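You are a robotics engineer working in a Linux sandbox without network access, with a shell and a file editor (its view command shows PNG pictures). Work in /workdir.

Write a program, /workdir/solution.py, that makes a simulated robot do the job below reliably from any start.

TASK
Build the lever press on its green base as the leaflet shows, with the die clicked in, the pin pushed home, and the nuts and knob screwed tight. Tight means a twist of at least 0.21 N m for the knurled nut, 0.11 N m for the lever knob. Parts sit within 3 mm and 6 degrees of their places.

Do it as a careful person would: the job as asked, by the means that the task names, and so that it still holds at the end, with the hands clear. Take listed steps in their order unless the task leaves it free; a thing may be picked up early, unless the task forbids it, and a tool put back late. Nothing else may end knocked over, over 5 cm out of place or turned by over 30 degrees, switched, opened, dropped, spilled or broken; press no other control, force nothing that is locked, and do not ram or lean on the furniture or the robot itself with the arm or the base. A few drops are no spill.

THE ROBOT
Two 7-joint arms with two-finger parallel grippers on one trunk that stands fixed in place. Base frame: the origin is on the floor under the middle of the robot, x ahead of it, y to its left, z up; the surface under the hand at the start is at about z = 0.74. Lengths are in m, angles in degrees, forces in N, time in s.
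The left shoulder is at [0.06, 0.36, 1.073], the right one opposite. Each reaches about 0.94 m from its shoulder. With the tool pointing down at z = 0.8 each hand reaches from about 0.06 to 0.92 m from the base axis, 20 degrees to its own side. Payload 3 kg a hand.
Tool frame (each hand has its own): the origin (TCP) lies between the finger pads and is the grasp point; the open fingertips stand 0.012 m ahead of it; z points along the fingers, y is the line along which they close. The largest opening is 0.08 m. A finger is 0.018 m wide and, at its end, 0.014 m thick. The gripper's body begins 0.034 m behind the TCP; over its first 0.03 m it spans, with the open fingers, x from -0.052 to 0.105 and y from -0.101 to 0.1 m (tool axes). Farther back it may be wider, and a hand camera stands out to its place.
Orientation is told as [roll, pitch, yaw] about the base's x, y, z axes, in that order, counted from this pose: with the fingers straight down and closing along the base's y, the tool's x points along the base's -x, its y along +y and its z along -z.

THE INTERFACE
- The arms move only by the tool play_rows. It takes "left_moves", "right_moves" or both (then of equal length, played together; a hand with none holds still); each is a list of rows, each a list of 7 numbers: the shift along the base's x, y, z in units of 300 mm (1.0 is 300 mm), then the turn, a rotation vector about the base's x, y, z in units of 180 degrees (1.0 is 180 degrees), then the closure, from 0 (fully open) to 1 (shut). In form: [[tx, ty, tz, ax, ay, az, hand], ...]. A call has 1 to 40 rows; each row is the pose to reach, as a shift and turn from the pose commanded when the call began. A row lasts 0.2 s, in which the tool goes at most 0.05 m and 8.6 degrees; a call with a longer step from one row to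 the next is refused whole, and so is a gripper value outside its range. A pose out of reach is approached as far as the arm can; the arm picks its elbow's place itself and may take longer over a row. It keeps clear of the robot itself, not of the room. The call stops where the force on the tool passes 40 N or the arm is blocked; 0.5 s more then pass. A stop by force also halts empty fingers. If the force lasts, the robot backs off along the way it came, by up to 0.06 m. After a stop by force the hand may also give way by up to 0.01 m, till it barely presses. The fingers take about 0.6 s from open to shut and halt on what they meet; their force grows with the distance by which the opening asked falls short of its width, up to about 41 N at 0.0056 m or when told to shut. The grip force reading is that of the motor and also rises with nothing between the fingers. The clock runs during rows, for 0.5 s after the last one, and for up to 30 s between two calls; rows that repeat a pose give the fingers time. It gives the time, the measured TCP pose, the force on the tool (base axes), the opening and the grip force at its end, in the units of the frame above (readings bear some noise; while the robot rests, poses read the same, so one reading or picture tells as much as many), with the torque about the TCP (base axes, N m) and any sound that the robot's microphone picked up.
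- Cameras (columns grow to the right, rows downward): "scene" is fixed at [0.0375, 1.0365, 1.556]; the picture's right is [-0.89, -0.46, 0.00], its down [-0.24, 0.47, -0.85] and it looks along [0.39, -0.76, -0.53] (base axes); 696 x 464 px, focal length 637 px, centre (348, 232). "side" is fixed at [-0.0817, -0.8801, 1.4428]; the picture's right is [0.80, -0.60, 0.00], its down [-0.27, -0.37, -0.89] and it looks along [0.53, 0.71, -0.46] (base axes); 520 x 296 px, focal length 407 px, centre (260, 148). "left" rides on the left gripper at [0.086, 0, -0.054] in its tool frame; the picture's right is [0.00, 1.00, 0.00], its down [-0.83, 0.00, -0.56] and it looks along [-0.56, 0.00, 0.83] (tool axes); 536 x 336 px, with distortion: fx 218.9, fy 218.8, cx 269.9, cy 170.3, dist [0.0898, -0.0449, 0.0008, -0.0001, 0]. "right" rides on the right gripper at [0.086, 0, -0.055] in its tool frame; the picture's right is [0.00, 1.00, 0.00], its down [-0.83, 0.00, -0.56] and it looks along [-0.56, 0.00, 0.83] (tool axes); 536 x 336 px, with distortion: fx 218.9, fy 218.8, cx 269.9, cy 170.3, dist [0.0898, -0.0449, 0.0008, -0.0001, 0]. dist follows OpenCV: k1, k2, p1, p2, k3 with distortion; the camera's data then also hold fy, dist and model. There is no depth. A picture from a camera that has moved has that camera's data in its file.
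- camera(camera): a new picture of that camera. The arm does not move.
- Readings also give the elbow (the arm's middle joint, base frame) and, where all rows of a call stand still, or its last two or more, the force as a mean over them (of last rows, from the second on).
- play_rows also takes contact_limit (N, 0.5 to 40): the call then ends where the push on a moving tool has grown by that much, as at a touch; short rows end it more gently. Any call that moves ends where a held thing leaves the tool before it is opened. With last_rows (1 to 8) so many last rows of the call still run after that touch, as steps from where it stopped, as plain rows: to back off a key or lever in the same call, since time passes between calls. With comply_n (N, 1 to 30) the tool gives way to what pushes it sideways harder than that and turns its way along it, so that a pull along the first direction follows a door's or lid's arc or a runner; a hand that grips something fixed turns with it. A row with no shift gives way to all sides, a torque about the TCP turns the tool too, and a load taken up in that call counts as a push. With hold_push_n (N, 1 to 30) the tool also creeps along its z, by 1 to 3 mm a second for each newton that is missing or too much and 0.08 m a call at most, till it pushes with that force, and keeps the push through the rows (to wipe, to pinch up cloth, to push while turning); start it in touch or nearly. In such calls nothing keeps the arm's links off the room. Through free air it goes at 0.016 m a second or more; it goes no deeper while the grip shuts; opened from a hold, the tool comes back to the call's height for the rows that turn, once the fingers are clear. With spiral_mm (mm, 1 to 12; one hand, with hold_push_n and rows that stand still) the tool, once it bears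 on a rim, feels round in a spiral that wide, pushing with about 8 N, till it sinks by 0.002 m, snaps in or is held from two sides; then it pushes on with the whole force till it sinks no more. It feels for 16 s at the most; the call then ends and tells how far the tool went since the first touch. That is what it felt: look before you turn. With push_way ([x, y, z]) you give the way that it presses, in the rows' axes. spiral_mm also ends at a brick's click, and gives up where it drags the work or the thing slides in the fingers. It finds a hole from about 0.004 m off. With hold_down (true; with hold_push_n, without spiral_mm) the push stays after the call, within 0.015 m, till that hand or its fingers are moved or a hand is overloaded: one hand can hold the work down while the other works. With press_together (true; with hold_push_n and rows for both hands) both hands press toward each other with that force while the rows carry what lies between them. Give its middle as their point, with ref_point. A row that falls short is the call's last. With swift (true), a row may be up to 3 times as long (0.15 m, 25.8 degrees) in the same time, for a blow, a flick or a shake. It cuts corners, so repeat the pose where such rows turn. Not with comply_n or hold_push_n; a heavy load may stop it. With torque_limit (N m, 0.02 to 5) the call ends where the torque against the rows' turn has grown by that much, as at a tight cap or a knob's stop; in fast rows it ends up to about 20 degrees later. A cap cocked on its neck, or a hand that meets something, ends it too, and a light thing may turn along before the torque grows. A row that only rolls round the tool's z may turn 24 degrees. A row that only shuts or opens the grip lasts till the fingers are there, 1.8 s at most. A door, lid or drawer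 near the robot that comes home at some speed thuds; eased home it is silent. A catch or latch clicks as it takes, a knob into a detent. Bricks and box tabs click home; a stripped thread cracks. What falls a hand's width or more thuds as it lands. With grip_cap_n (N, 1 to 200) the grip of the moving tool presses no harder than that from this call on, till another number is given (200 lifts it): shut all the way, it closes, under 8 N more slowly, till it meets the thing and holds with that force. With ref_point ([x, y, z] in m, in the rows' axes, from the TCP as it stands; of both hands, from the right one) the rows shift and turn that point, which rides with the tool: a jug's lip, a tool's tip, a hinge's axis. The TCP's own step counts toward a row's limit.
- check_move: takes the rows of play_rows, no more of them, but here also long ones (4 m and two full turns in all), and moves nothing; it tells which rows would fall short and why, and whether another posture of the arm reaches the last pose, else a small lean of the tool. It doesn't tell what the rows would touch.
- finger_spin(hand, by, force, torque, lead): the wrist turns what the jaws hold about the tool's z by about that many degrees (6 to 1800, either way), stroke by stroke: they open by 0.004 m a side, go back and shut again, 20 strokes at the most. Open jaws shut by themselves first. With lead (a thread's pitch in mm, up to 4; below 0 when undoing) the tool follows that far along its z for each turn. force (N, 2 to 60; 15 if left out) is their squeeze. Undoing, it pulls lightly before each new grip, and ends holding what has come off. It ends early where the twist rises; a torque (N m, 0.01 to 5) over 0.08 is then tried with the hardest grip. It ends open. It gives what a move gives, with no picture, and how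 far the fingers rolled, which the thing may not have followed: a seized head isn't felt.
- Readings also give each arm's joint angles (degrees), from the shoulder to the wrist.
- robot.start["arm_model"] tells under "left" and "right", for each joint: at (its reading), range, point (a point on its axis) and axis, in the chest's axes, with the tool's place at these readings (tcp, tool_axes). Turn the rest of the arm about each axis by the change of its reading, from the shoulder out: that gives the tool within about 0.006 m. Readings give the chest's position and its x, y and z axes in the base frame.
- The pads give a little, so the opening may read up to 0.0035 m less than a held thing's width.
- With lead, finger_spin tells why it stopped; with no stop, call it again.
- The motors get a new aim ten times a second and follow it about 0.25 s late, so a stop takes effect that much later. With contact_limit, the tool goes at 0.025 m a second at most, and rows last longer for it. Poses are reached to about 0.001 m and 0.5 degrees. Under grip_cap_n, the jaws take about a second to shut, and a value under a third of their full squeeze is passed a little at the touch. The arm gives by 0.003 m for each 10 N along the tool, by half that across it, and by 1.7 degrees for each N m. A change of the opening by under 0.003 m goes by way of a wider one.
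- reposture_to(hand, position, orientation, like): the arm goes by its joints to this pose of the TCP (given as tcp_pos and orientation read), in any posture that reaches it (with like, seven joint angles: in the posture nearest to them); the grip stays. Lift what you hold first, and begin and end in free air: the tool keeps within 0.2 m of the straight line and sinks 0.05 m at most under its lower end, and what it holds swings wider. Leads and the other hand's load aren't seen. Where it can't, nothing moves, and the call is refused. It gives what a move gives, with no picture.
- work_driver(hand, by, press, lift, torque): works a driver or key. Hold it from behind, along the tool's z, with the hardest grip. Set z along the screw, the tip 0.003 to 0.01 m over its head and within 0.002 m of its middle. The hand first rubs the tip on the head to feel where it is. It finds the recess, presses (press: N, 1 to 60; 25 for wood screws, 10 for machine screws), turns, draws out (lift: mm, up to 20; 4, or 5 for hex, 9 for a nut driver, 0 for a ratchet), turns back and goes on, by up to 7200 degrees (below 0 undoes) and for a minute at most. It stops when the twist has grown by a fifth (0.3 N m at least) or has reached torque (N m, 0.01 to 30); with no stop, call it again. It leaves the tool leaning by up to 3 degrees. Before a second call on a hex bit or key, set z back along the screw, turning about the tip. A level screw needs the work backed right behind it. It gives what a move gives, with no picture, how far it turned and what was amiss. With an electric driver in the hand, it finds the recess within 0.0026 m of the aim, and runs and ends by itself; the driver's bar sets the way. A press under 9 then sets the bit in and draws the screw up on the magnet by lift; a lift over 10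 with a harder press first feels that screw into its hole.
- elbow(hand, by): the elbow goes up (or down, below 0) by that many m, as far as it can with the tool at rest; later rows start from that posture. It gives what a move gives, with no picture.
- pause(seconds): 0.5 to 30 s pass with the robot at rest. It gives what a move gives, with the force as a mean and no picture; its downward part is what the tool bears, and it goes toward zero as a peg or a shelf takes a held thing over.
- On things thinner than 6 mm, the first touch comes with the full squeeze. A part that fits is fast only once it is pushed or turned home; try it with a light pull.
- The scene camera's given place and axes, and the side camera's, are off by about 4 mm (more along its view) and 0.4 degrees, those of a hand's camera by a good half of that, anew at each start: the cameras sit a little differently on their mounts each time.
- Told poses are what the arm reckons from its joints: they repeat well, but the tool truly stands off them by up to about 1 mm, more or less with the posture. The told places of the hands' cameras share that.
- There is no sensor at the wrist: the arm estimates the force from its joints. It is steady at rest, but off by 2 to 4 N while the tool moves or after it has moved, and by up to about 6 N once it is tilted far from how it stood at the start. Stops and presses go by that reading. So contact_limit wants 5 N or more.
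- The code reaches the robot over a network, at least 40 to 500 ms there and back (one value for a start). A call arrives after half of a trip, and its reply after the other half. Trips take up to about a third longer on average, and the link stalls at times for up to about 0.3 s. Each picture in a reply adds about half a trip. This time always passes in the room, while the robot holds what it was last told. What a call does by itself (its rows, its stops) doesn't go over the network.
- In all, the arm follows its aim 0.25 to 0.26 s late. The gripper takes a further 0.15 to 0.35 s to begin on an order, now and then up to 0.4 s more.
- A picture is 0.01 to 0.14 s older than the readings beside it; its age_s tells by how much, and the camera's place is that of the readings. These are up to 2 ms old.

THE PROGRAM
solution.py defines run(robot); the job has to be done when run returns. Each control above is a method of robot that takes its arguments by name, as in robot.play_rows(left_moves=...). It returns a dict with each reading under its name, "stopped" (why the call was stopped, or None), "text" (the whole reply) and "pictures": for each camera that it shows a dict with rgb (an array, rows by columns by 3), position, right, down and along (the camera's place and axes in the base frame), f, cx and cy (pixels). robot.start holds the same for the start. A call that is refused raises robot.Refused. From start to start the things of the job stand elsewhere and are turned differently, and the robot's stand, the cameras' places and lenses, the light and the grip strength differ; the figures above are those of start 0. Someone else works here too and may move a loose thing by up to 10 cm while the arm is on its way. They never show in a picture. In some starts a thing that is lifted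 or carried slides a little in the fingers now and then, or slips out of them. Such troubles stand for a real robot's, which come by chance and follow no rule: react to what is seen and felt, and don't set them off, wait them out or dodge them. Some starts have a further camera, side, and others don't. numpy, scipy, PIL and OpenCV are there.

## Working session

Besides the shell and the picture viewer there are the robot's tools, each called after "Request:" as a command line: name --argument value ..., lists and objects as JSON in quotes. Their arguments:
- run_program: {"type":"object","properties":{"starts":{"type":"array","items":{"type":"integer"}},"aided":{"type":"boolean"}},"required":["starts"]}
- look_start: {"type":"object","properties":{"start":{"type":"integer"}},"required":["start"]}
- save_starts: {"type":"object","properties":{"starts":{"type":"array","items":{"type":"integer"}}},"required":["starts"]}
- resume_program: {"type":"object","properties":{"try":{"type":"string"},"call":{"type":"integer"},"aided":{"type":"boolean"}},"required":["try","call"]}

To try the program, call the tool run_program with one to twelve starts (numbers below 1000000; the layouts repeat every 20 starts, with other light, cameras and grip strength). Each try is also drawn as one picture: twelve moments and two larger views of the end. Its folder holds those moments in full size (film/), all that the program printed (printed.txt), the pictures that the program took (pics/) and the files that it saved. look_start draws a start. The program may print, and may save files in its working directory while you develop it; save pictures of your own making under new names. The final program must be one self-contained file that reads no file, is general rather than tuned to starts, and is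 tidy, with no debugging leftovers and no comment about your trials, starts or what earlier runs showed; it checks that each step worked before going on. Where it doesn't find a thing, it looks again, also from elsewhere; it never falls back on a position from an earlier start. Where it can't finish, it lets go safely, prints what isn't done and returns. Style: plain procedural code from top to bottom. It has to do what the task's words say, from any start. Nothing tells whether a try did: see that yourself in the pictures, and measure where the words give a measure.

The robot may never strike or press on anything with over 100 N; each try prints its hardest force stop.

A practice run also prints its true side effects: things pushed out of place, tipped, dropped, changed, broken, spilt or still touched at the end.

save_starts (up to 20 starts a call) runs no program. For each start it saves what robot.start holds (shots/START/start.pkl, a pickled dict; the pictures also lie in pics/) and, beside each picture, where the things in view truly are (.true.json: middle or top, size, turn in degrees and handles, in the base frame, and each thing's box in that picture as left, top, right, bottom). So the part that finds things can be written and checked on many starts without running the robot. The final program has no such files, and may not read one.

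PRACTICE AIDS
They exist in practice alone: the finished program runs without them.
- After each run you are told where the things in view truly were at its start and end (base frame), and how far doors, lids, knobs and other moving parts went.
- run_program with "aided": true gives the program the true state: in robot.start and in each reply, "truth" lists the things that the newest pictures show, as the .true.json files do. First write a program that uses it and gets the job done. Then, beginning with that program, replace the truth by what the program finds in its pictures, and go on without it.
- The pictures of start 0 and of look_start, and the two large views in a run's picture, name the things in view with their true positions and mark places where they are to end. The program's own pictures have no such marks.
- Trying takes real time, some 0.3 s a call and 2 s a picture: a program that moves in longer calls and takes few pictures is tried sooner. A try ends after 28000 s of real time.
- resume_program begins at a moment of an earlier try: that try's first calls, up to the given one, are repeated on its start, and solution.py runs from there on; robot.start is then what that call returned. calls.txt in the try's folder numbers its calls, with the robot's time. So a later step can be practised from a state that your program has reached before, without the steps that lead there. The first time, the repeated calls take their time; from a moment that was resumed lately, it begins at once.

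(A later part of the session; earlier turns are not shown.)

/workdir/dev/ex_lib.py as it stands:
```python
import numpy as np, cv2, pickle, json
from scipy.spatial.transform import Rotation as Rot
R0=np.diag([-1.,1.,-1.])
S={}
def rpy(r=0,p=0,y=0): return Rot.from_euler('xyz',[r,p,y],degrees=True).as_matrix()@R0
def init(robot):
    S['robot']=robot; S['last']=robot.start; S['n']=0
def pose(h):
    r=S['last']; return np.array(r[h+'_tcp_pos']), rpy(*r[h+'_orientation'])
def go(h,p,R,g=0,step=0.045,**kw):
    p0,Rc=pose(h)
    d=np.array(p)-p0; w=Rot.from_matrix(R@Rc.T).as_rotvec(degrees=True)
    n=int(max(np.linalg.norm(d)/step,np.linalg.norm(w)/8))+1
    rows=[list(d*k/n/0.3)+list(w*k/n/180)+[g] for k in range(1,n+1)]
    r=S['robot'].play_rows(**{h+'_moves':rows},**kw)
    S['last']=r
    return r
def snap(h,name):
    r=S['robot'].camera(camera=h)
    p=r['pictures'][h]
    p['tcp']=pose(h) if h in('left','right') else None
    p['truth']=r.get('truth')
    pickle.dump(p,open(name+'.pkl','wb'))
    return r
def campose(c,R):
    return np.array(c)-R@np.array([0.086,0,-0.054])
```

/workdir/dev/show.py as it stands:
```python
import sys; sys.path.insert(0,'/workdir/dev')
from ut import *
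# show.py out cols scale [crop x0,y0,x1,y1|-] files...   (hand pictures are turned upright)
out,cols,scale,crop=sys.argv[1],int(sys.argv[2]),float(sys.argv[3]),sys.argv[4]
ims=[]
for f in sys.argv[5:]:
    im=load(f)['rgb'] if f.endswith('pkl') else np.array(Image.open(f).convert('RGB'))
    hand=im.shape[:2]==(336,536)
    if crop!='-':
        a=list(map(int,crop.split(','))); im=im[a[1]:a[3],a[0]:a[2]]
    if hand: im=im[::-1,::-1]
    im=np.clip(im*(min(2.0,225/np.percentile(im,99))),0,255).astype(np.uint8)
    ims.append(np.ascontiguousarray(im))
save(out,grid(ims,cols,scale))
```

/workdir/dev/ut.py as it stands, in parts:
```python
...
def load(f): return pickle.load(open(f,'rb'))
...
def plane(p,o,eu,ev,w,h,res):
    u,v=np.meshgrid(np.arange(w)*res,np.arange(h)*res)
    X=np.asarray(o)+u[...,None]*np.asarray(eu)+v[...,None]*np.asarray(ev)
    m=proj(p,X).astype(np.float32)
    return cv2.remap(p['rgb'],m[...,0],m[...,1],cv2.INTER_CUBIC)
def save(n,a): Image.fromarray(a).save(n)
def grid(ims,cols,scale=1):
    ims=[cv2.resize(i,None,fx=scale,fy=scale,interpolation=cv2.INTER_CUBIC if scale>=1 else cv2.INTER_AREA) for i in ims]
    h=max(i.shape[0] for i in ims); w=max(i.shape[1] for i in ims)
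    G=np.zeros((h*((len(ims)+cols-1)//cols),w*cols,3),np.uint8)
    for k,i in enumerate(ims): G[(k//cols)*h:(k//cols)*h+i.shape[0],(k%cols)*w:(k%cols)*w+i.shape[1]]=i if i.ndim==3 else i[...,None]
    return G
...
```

View /workdir/v/a.png

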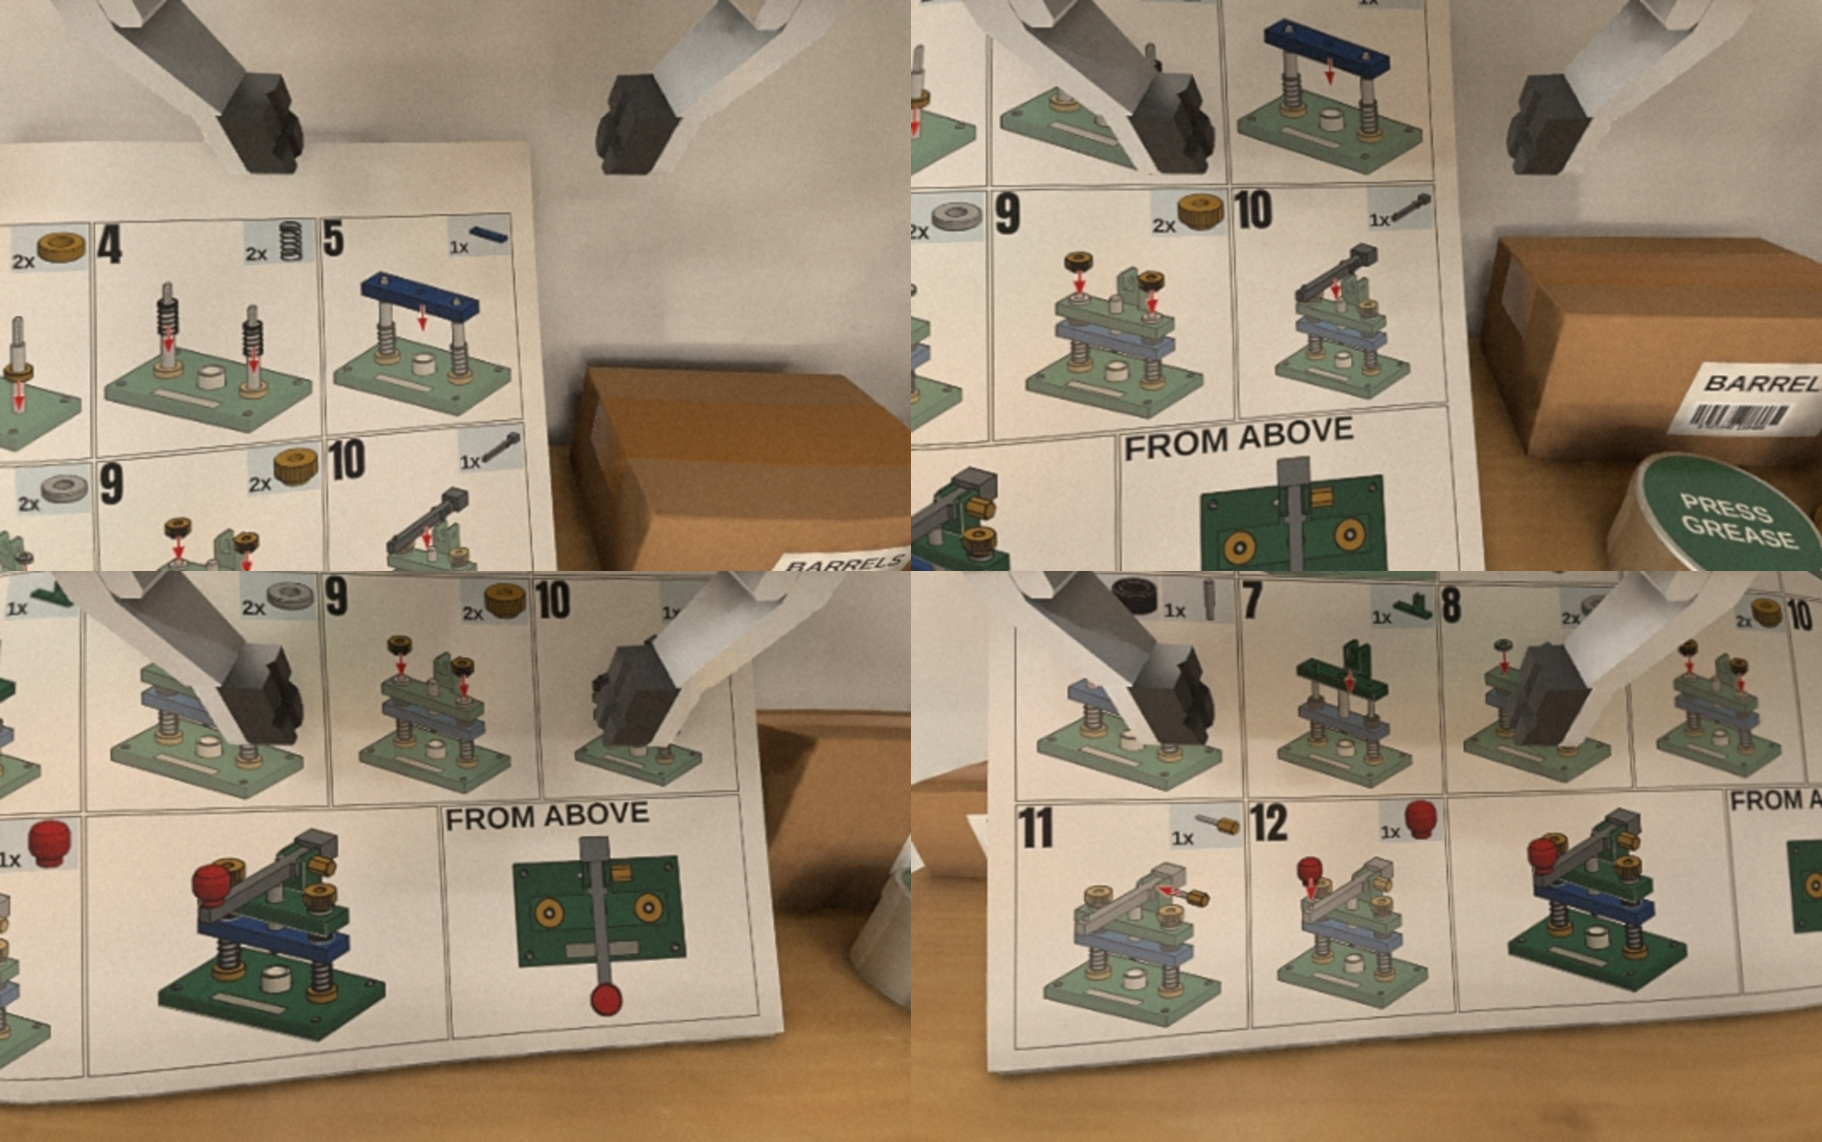

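View /workdir/v/b.png

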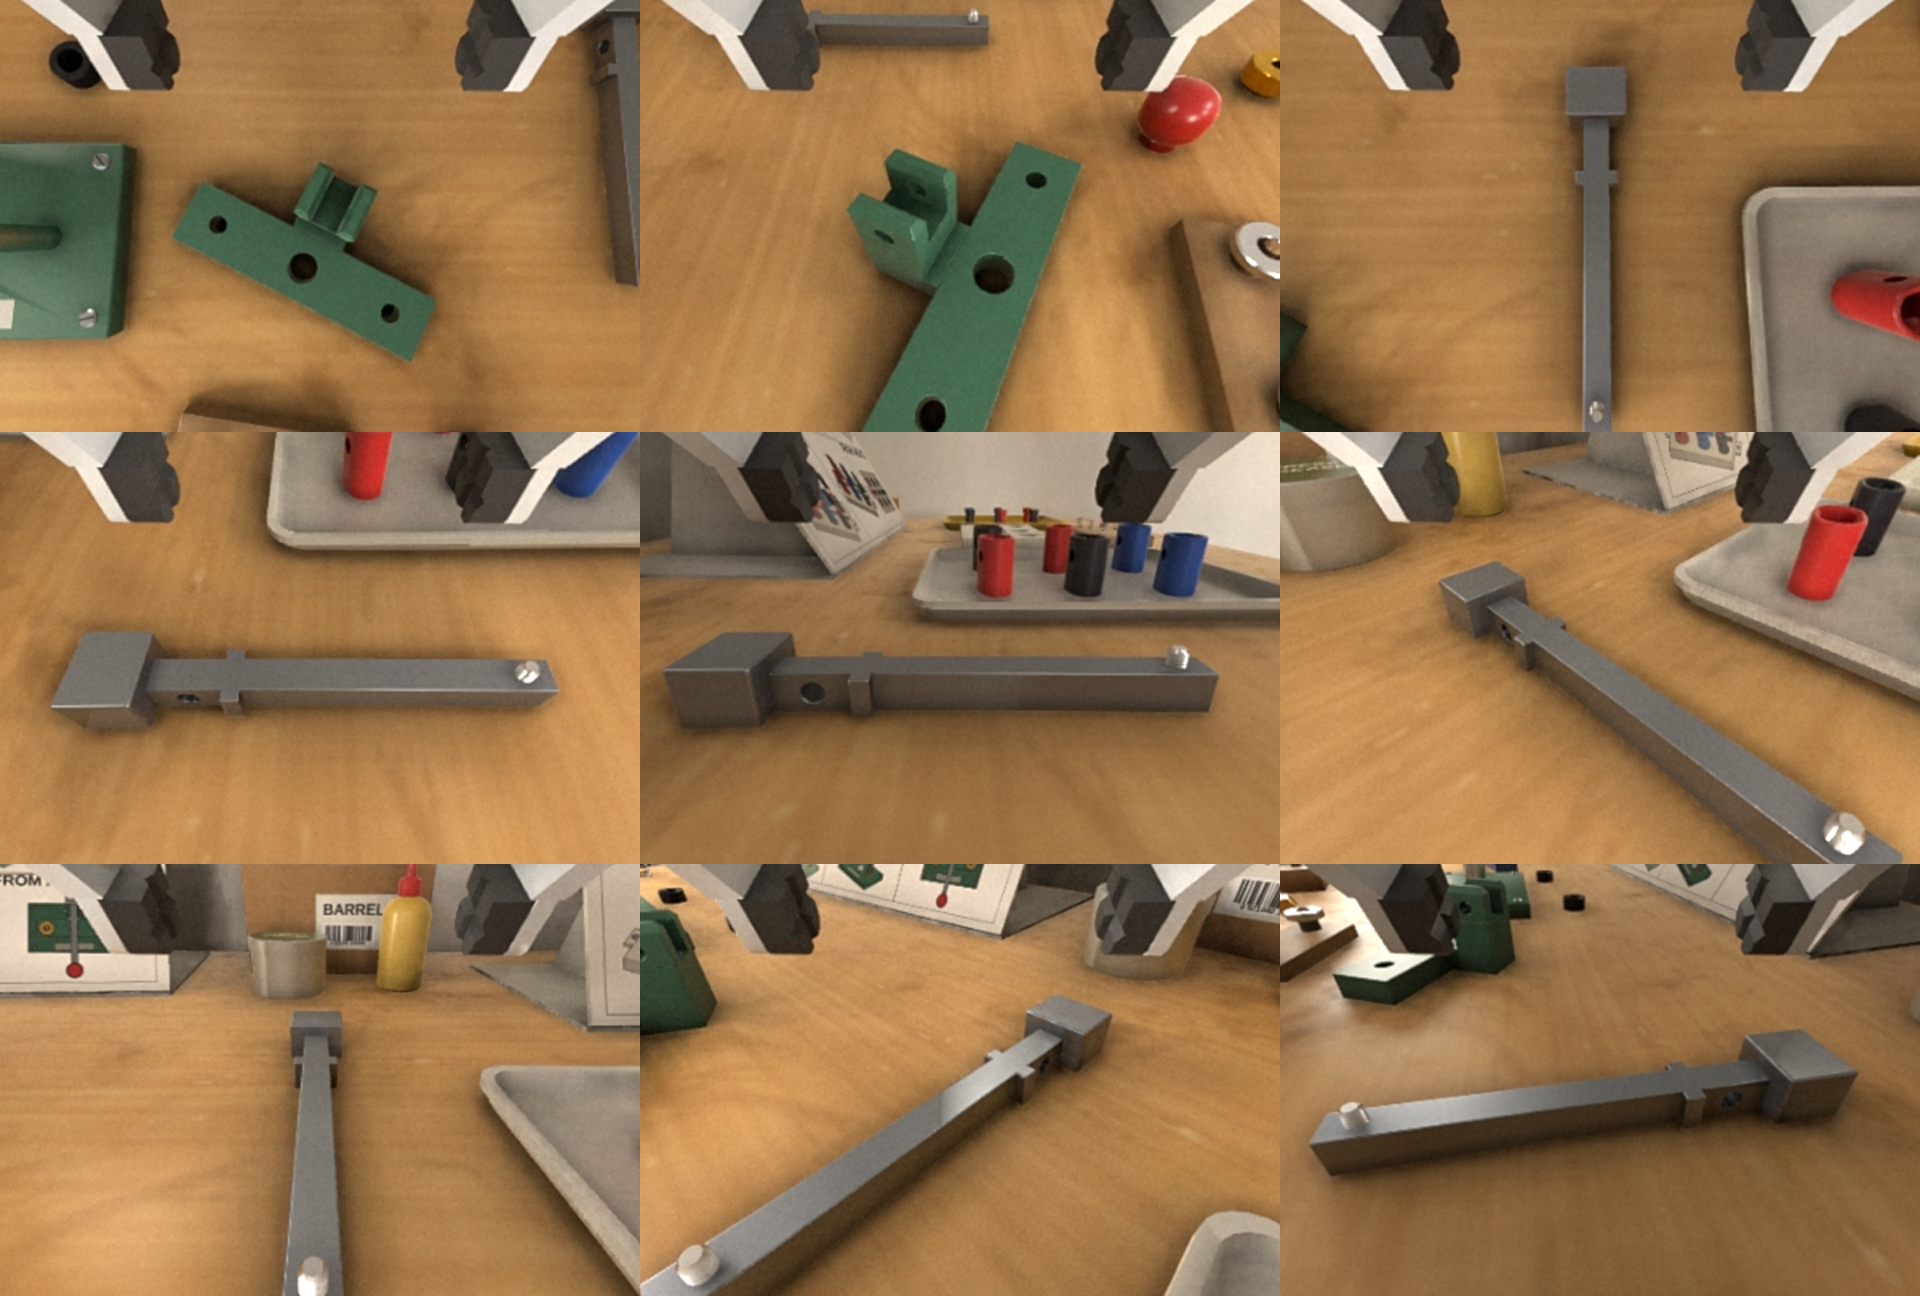

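```bash
cd /workdir; cat > /tmp/e.py <<'E'
import sys; sys.path.insert(0,'dev')
from ut import *
from ex_lib import rpy
np.set_printoptions(precision=4,suppress=True)
ims=[]
for i in range(20):
    s=load(f'shots/{i}/start.pkl')
    for h in ('left','right'):
        p=s['pictures'][h]; R=rpy(*s[h+'_orientation'])
        if i<4: print(i,h,R.T@(p['position']-s[h+'_tcp_pos']),R.T@p['along'],R.T@p['right'])
        if i<6: ims.append(np.hstack([p['rgb'][222:310,115:195],p['rgb'][222:310,345:425]]))
save('v/a.png',grid(ims,4,3))
# base position from scene picture
for i in range(20):
    s=load(f'shots/{i}/start.pkl'); p=s['pictures']['scene']
    im=plane(p,[0.2,-0.5,0.752],[0,1,0],[1,0,0],500,400,0.002).astype(float)
    g=((im[...,1]>im[...,0]*1.08)&(im[...,1]>im[...,2]*1.0)).astype(np.uint8)
    g=cv2.morphologyEx(g,cv2.MORPH_OPEN,np.ones((3,3)))
    n,l,st,c=cv2.connectedComponentsWithStats(g)
    o=[]
    for k in range(1,n):
        if 2000<st[k,4]<5500:
            (u,v),wh,a=cv2.minAreaRect(np.argwhere(l==k)[:,::-1].astype(np.float32))
            x,y=0.2+v*0.002,-0.5+u*0.002
            o.append((round(x,3),round(y,3),np.round(wh)*2,round(a), 'reachL',round(np.hypot(x-.06,y-.36),3),'R',round(np.hypot(x-.06,y+.36),3)))
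    print(i,*[' '.join(map(str,q)) for q in o])
E
python3 /tmp/e.py
```

```text
0 left [ 0.0873 -0.0009 -0.0547] [-0.5615 -0.0007  0.8274] [-0.0003  1.      0.0007]
0 right [ 0.0854 -0.0013 -0.0556] [-0.561  -0.0013  0.8278] [-0.0013  1.      0.0006]
1 left [ 0.0871 -0.0011 -0.0547] [-0.5634  0.0004  0.8261] [ 0.0006  1.     -0.0001]
1 right [ 0.0858 -0.0013 -0.0552] [-0.5629  0.0011  0.8265] [ 0.0011  1.     -0.0005]
2 left [ 0.0867 -0.0005 -0.0548] [-0.5635 -0.0005  0.8261] [0.     1.     0.0006]
2 right [ 0.0853 -0.0009 -0.0552] [-0.5622  0.0002  0.827 ] [ 0.0003  1.     -0.0001]
3 left [ 0.0873  0.0008 -0.0549] [-0.5623 -0.0013  0.8269] [-0.0005  1.      0.0012]
3 right [ 0.0868 -0.0011 -0.0556] [-0.5614 -0.0009  0.8276] [0.0004 1.     0.0013]
0 0.645 0.098 [ 94. 164.] 90 reachL 0.641 R 0.743
1 0.595 0.029 [164.  94.] 1 reachL 0.629 R 0.661
2 0.493 0.099 [ 94. 162.] 90 reachL 0.506 R 0.631
3 0.644 0.097 [174.  96.] 0 reachL 0.64 R 0.742
4 0.697 0.079 [ 94. 162.] 90 reachL 0.696 R 0.774
5 0.637 -0.014 [ 94. 168.] 90 reachL 0.688 R 0.673
6 0.639 0.083 [ 98. 166.] 90 reachL 0.642 R 0.729
7 0.497 -0.058 [ 94. 168.] 90 reachL 0.605 R 0.531
8 0.641 0.132 [ 98. 164.] 90 reachL 0.624 R 0.761
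9 0.695 -0.01 [ 98. 164.] 90 reachL 0.735 R 0.725
10 0.493 0.097 [ 98. 170.] 90 reachL 0.507 R 0.63
11 0.687 0.148 [ 94. 164.] 90 reachL 0.662 R 0.807
12 0.692 0.086 [100. 164.] 90 reachL 0.689 R 0.774
13 0.592 0.14 [ 96. 164.] 90 reachL 0.576 R 0.73
14 0.494 -0.01 [ 96. 168.] 90 reachL 0.57 R 0.558
15 0.649 -0.025 [164.  96.] 1 reachL 0.704 R 0.678
16 0.588 0.139 [ 96. 162.] 90 reachL 0.572 R 0.726
17 0.497 0.041 [100. 172.] 89 reachL 0.541 R 0.593
18 0.64 0.08 [ 96. 168.] 90 reachL 0.644 R 0.728
19 0.699 0.099 [ 94. 162.] 90 reachL 0.69 R 0.787
```

View /workdir/v/a.png

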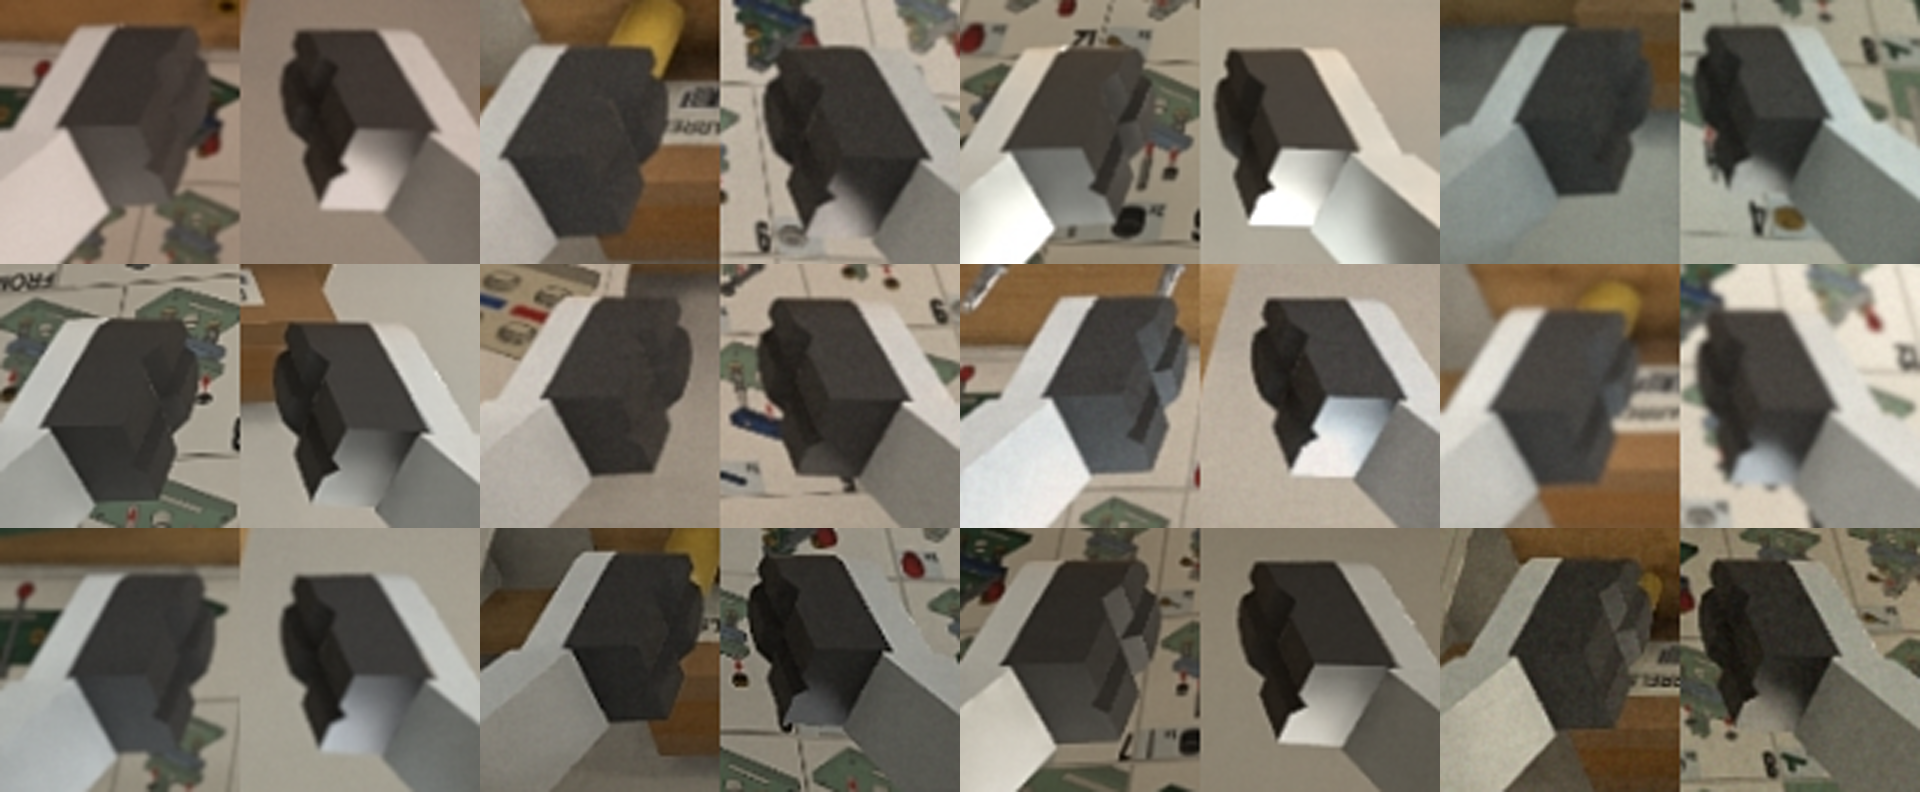

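```bash
cd /workdir; cat > /tmp/e.py <<'E'
import sys; sys.path.insert(0,'dev')
from ut import *
np.set_printoptions(precision=4,suppress=True)
for f in sorted(glob.glob('runs/002*/*.pkl'))[:7]+sorted(glob.glob('runs/003*/*.pkl')):
    p=load(f); t,R=p['tcp']
    print(f[5:],R.T@(p['position']-t),R.T@p['along'],R.T@p['right'],p['age_s'])
E
python3 /tmp/e.py
cat dev/ex_lib.py > solution.py; cat >> solution.py <<'E'
import time
def snap(h,name):
    r=S['robot'].camera(camera=h)
    p=r['pictures'][h]
    p['tcp']=pose(h) if h in('left','right') else None
    p['truth']=r.get('truth'); p['read']={k:v for k,v in S['last'].items() if k not in('pictures','truth','text')}
    p['keys']=list(r.keys())
    pickle.dump(p,open(name+'.pkl','wb'))
def lookat(h,t,dist,yaw,pitch,name,roll=0):
    R=rpy(roll,pitch,yaw)
    al=R@np.array([-0.45,0,0.893])
    p=campose(np.array(t)-al*dist,R)
    r=go(h,p,R)
    r2=S['last']=S['robot'].pause(seconds=0.5)
    print(name,r['stopped'],r[h+'_tcp_pos'],r2[h+'_tcp_pos'],p.round(4),r[h+'_orientation'],r2[h+'_orientation'],r[h+'_ft_force'],r2[h+'_ft_force'])
    snap(h,name)
def run(robot):
    init(robot); t0=time.time()
    B=[0.496,0.10,0.76]
    for h,o,sg in (('left','right',1),('right','left',-1)):
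        go(o,[0.45,-0.45*sg,1.05],rpy())
        for j,(yaw,pitch,d,roll) in enumerate([(0,0,0.3,0),(0,27,0.23,0),(0,0,0.22,0),(0,-25,0.24,0),(-45,0,0.22,0),(-90,0,0.22,0),(-90,20,0.23,0),(0,10,0.24,20),(0,10,0.24,-20),(45,0,0.22,0),(90,0,0.22,0),(90,-20,0.24,0),(0,0,0.22,0)]):
            lookat(h,B,d,yaw,pitch,f'{h}{j:02d}',roll)
    print(time.time()-t0)
    go('left',[0.5,0.12,1.0],rpy())
    go('right',[0.5,-0.13,1.03],rpy(0,-56,90))
    snap('right','hand0')
    go('left',[0.5,0.10,1.0],rpy(0,0,90))
    snap('right','hand1')
    go('left',[0.5,0.06,1.0],rpy(0,0,-90),g=0.7)
    snap('right','hand2')
E
```

```text
002_start0/leaf0.pkl [ 0.0868 -0.0006 -0.0558] [-0.5611 -0.001   0.8277] [0.0001 1.     0.0013] 0.094
002_start0/leaf1.pkl [ 0.0868 -0.0022 -0.0566] [-0.5622 -0.0024  0.8269] [-0.002   1.      0.0014] 0.083
002_start0/leaf10.pkl [ 0.087  -0.0008 -0.0558] [-0.561  -0.0019  0.8279] [-0.0011  1.      0.0014] 0.085
002_start0/leaf11.pkl [ 0.0871 -0.0009 -0.0555] [-0.5617 -0.0012  0.8273] [-0.001   1.      0.0007] 0.1
002_start0/leaf2.pkl [ 0.0868 -0.001  -0.0561] [-0.5605 -0.      0.8281] [0.0003 1.     0.0001] 0.092
002_start0/leaf3.pkl [ 0.087 -0.001 -0.056] [-0.5614 -0.0011  0.8275] [-0.0012  1.      0.0005] 0.09
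002_start0/leaf4.pkl [ 0.0872 -0.0008 -0.0557] [-0.5608 -0.0009  0.8281] [-0.0012  1.      0.0002] 0.106
003_start2/bridge0.pkl [ 0.0854 -0.0011 -0.0544] [-0.5637 -0.0018  0.826 ] [-0.0018  1.      0.001 ] 0.036
003_start2/bridge1.pkl [ 0.0851 -0.0001 -0.0551] [-0.5624  0.0001  0.8269] [0.0005 1.     0.0004] 0.033
003_start2/leaf0.pkl [ 0.0853 -0.0012 -0.0552] [-0.5638 -0.0006  0.826 ] [-0.0001  1.      0.0006] 0.048
003_start2/leaf1.pkl [ 0.0851 -0.0009 -0.0548] [-0.5621 -0.001   0.8271] [-0.0008  1.      0.0006] 0.041
003_start2/leaf2.pkl [ 0.0861 -0.0002 -0.055 ] [-0.5611  0.0019  0.8279] [ 0.0011  1.     -0.0017] 0.047
003_start2/leaf3.pkl [ 0.0848 -0.0016 -0.0559] [-0.5646  0.0022  0.8254] [-0.0004  1.     -0.003 ] 0.045
003_start2/lever0.pkl [ 0.0858 -0.0014 -0.0544] [-0.5636 -0.0022  0.8261] [-0.0044  1.     -0.0003] 0.033
003_start2/lever1.pkl [ 0.0848  0.     -0.0551] [-0.5627  0.0001  0.8268] [0.0015 1.     0.0007] 0.053
003_start2/lever2.pkl [ 0.0855 -0.0004 -0.0549] [-0.5633  0.0015  0.8263] [ 0.0008  1.     -0.0012] 0.037
003_start2/lever3.pkl [ 0.0843 -0.0009 -0.0546] [-0.5635 -0.0014  0.8262] [-0.0016  1.      0.0007] 0.042
003_start2/lever4.pkl [ 0.0845 -0.0005 -0.0555] [-0.5625 -0.0015  0.8268] [-0.0012  1.      0.0009] 0.037
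003_start2/lever5.pkl [ 0.0862 -0.0008 -0.055 ] [-0.5612 -0.0025  0.8276] [-0.0018  1.      0.0018] 0.051
003_start2/lever6.pkl [ 0.0863  0.0001 -0.0554] [-0.5625 -0.0004  0.8269] [-0.0012  1.     -0.0003] 0.036
```

Request:
run_program --starts '[2]' --aided true

```text
start 2: the program ran to its end; ended at 110 s after 87 calls; force stops 0; side effects: none; picture: runs/004_start2/film.png
truly, at the start (base frame, m): spring seat middle [0.387, 0.128, 0.744], turned 113.0 degrees; return spring middle [0.259, 0.302, 0.757], turned -54.0 degrees; rubber buffer middle [0.57, 0.187, 0.746], turned -145.0 degrees; thick washer middle [0.39, -0.039, 0.76], turned -99.0 degrees; spring seat middle [0.388, 0.279, 0.744], turned 150.0 degrees; return spring middle [0.578, 0.373, 0.757], turned -52.0 degrees; rubber buffer middle [0.587, 0.041, 0.746], turned -14.0 degrees; thick washer middle [0.383, -0.088, 0.76], turned -99.0 degrees; slide bar middle [0.506, 0.322, 0.747], turned -76.0 degrees; punch middle [0.307, 0.157, 0.78], turned -76.0 degrees; press bridge middle [0.493, -0.089, 0.765], turned -117.0 degrees; press lever middle [0.553, -0.25, 0.75], turned -90.0 degrees; pivot pin middle [0.33, 0.065, 0.747], turned -66.0 degrees; nest die middle [0.44, 0.417, 0.75], turned 26.0 degrees; knurled nut middle [0.268, -0.063, 0.748], turned 102.0 degrees; knurled nut middle [0.318, -0.199, 0.748], turned 9.0 degrees
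truly, at the end (base frame, m): spring seat middle [0.387, 0.128, 0.744], turned 113.0 degrees; return spring middle [0.259, 0.302, 0.757], turned -54.0 degrees; rubber buffer middle [0.57, 0.187, 0.746], turned -145.0 degrees; thick washer middle [0.39, -0.039, 0.76], turned -99.0 degrees; spring seat middle [0.388, 0.279, 0.744], turned 150.0 degrees; return spring middle [0.578, 0.373, 0.757], turned -52.0 degrees; rubber buffer middle [0.587, 0.041, 0.746], turned -14.0 degrees; thick washer middle [0.383, -0.088, 0.76], turned -99.0 degrees; slide bar middle [0.506, 0.322, 0.747], turned -76.0 degrees; punch middle [0.307, 0.157, 0.78], turned -76.0 degrees; press bridge middle [0.493, -0.089, 0.765], turned -117.0 degrees; press lever middle [0.553, -0.25, 0.75], turned -90.0 degrees; pivot pin middle [0.33, 0.065, 0.747], turned -66.0 degrees; nest die middle [0.44, 0.417, 0.75], turned 26.0 degrees; knurled nut middle [0.268, -0.063, 0.748], turned 102.0 degrees; knurled nut middle [0.318, -0.199, 0.748], turned 9.0 degrees
0, 0.3]
left10 None [0.4962, 0.0871, 0.9026] [0.4962, 0.0867, 0.9028] [0.496  0.087  0.9025] [0.0, 0.2, 90.3] [-0.1, 0.1, 90.0] [0.2, -0.7, 1.6] [0.7, -1.8, 2.2]
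left11 None [0.4958, 0.0254, 0.9034] [0.4957, 0.0245, 0.903] [0.496  0.0245 0.9031] [0.1, -19.8, 89.9] [0.0, -19.8, 89.8] [0.3, -0.8, 1.2] [0.5, 0.3, 0.4]
left12 None [0.4823, 0.0999, 0.9028] [0.483, 0.0998, 0.9029] [0.483  0.1    0.9025] [0.1, -0.4, -0.2] [0.2, -0.4, 0.1] [1.1, 0.0, 3.2] [-0.3, -1.1, 2.5]
right00 None [0.4467, 0.1011, 0.974] [0.4467, 0.1001, 0.9742] [0.447  0.1    0.9739] [-0.1, 0.0, 0.0] [0.0, 0.0, 0.0] [0.7, -0.7, 0.1] [2.4, -0.9, 0.7]
right01 None [0.5491, 0.0999, 0.9021] [0.5491, 0.1003, 0.9025] [0.5491 0.1    0.9028] [0.0, 27.1, 0.2] [0.0, 27.0, 0.2] [1.1, 1.0, 1.0] [-0.2, 0.4, 2.0]
right02 None [0.4828, 0.1003, 0.9024] [0.483, 0.1002, 0.9021] [0.483  0.1    0.9025] [0.2, -0.1, -0.2] [0.2, 0.0, -0.2] [2.6, 0.5, 2.0] [2.7, 0.7, 2.1]
right03 None [0.4083, 0.0994, 0.8963] [0.4085, 0.0995, 0.8963] [0.4083 0.1    0.896 ] [-0.1, -24.8, -0.2] [-0.1, -24.7, -0.1] [0.5, 1.3, 2.0] [0.8, 1.3, 2.7]
right04 None [0.4869, 0.1095, 0.9025] [0.4868, 0.1094, 0.9024] [0.4868 0.1092 0.9025] [0.1, -0.3, -44.8] [0.0, -0.3, -44.8] [0.9, 0.6, 0.7] [0.4, 0.2, 1.5]
right05 None [0.4962, 0.1126, 0.9026] [0.4963, 0.1125, 0.9026] [0.496  0.113  0.9025] [-0.2, 0.2, -90.1] [-0.2, 0.2, -90.1] [1.1, 0.8, 1.4] [0.8, 1.3, 1.3]
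right06 None [0.496, 0.0653, 0.9082] [0.4965, 0.0648, 0.9081] [0.496  0.0647 0.9082] [0.3, 20.0, -89.7] [0.2, 19.9, -89.8] [1.7, 1.6, 0.4] [1.8, 1.3, 1.1]
right07 None [0.5002, 0.046, 0.9117] [0.5002, 0.0459, 0.9117] [0.5005 0.0452 0.9122] [20.0, 9.9, -0.2] [20.0, 9.9, -0.2] [2.0, 2.1, 0.6] [1.9, 1.9, 1.0]
right08 None [0.4995, 0.1551, 0.9125] [0.5002, 0.1546, 0.9125] [0.5005 0.1548 0.9122] [-20.1, 10.1, 0.1] [-20.0, 10.2, 0.1] [1.9, 0.5, 0.2] [2.3, 0.9, 1.0]
right09 None [0.4868, 0.0902, 0.9033] [0.4866, 0.0905, 0.9029] [0.4868 0.0908 0.9025] [0.3, -0.2, 44.9] [0.2, 0.0, 44.9] [1.7, 0.4, 1.3] [0.6, -0.1, 1.2]
right10 None [0.4961, 0.0875, 0.9027] [0.4961, 0.0874, 0.9027] [0.496  0.087  0.9025] [0.0, 0.2, 90.0] [0.0, 0.2, 90.0] [2.4, -1.7, 2.7] [2.6, -1.6, 3.2]
right11 None [0.4956, 0.0251, 0.9026] [0.4964, 0.0243, 0.9027] [0.496  0.0245 0.9031] [-0.2, -20.3, 90.1] [-0.1, -20.1, 90.0] [2.6, 1.5, 0.9] [1.6, 1.1, 0.5]
right12 None [0.4827, 0.1007, 0.9029] [0.4826, 0.1006, 0.9029] [0.483  0.1    0.9025] [0.0, -0.3, -0.5] [0.1, -0.3, -0.2] [2.1, 0.1, 1.2] [1.8, -0.6, 1.6]
48.34293723106384
```

```bash
cd /workdir; cat > /tmp/e.py <<'E'
import sys; sys.path.insert(0,'dev')
from ut import *
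np.set_printoptions(precision=4,suppress=True)
for f in sorted(glob.glob('runs/004*/[lr]*.pkl')):
    p=load(f); t,R=p['tcp']
    print(f[16:-4],R.T@(p['position']-t),R.T@p['along'],(R.T@p['right'])[[0,2]])
print(p['keys'])
E
python3 /tmp/e.py; python3 dev/show.py v/a.png 3 1.2 - runs/004_start2/hand?.pkl runs/004_start2/left0[1235].pkl runs/004_start2/right{03,11}.pkl
```

```text
left00 [ 0.0867 -0.0007 -0.0548] [-0.563  -0.0008  0.8264] [-0.0002  0.0008]
left01 [ 0.0865 -0.0007 -0.0542] [-0.563   0.0004  0.8264] [-0.     -0.0005]
left02 [ 0.0868 -0.0008 -0.055 ] [-0.562  -0.0006  0.8271] [-0.      0.0007]
left03 [ 0.0864 -0.0008 -0.0553] [-0.5627  0.0001  0.8267] [-0.0003 -0.0005]
left04 [ 0.0861 -0.0012 -0.0544] [-0.5631  0.0002  0.8264] [-0.0001 -0.0002]
left05 [ 0.0851 -0.0011 -0.0548] [-0.5618  0.0007  0.8273] [-0.0011 -0.0015]
left06 [ 0.0853 -0.0012 -0.0554] [-0.5617  0.0008  0.8273] [ 0.0005 -0.0007]
left07 [ 0.0866 -0.0004 -0.055 ] [-0.5628 -0.0006  0.8266] [-0.0009  0.0002]
left08 [ 0.0866 -0.0006 -0.0541] [-0.5624 -0.0001  0.8268] [0.     0.0001]
left09 [ 0.0869  0.0001 -0.0547] [-0.5632  0.0005  0.8263] [ 0.0002 -0.0004]
left10 [ 0.0866  0.0014 -0.0548] [-0.5622 -0.0004  0.827 ] [0.0003 0.0006]
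left11 [ 0.0863  0.0014 -0.0552] [-0.5615 -0.0003  0.8274] [-0.      0.0003]
left12 [ 0.0868 -0.0006 -0.0545] [-0.5624 -0.0006  0.8267] [-0.0003  0.0006]
right00 [ 0.0855 -0.0014 -0.055 ] [-0.5634  0.0007  0.8262] [-0.0001 -0.0008]
right01 [ 0.0859 -0.0012 -0.0551] [-0.5632  0.0003  0.8263] [-0.0007 -0.0009]
right02 [ 0.0855 -0.0013 -0.0552] [-0.5629 -0.0007  0.8266] [-0.0006  0.0006]
right03 [ 0.0851 -0.0011 -0.0549] [-0.5633 -0.001   0.8263] [-0.0012  0.0003]
right04 [ 0.0851 -0.0008 -0.055 ] [-0.5629  0.0005  0.8266] [-0.0011 -0.0013]
right05 [ 0.0847 -0.     -0.0553] [-0.5616  0.0006  0.8273] [-0.0004 -0.0009]
right06 [ 0.085   0.0002 -0.0555] [-0.5631  0.0004  0.8265] [-0.0006 -0.001 ]
right07 [ 0.0858 -0.0006 -0.0556] [-0.5627 -0.0007  0.8267] [-0.0002  0.0007]
right08 [ 0.0856 -0.0011 -0.0547] [-0.5625 -0.0002  0.8268] [-0.0014 -0.0007]
right09 [ 0.0862 -0.0005 -0.0548] [-0.5633 -0.0012  0.8263] [-0.0009  0.0009]
right10 [ 0.0868  0.0001 -0.0549] [-0.5626 -0.0007  0.8267] [-0.0001  0.0008]
right11 [ 0.0867  0.     -0.0556] [-0.562  -0.0005  0.8271] [-0.      0.0005]
right12 [ 0.0854 -0.0013 -0.0555] [-0.5626 -0.0008  0.8268] [-0.0009  0.0003]
['stopped', 'text', 'taken', 'truth', 'pictures']
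```

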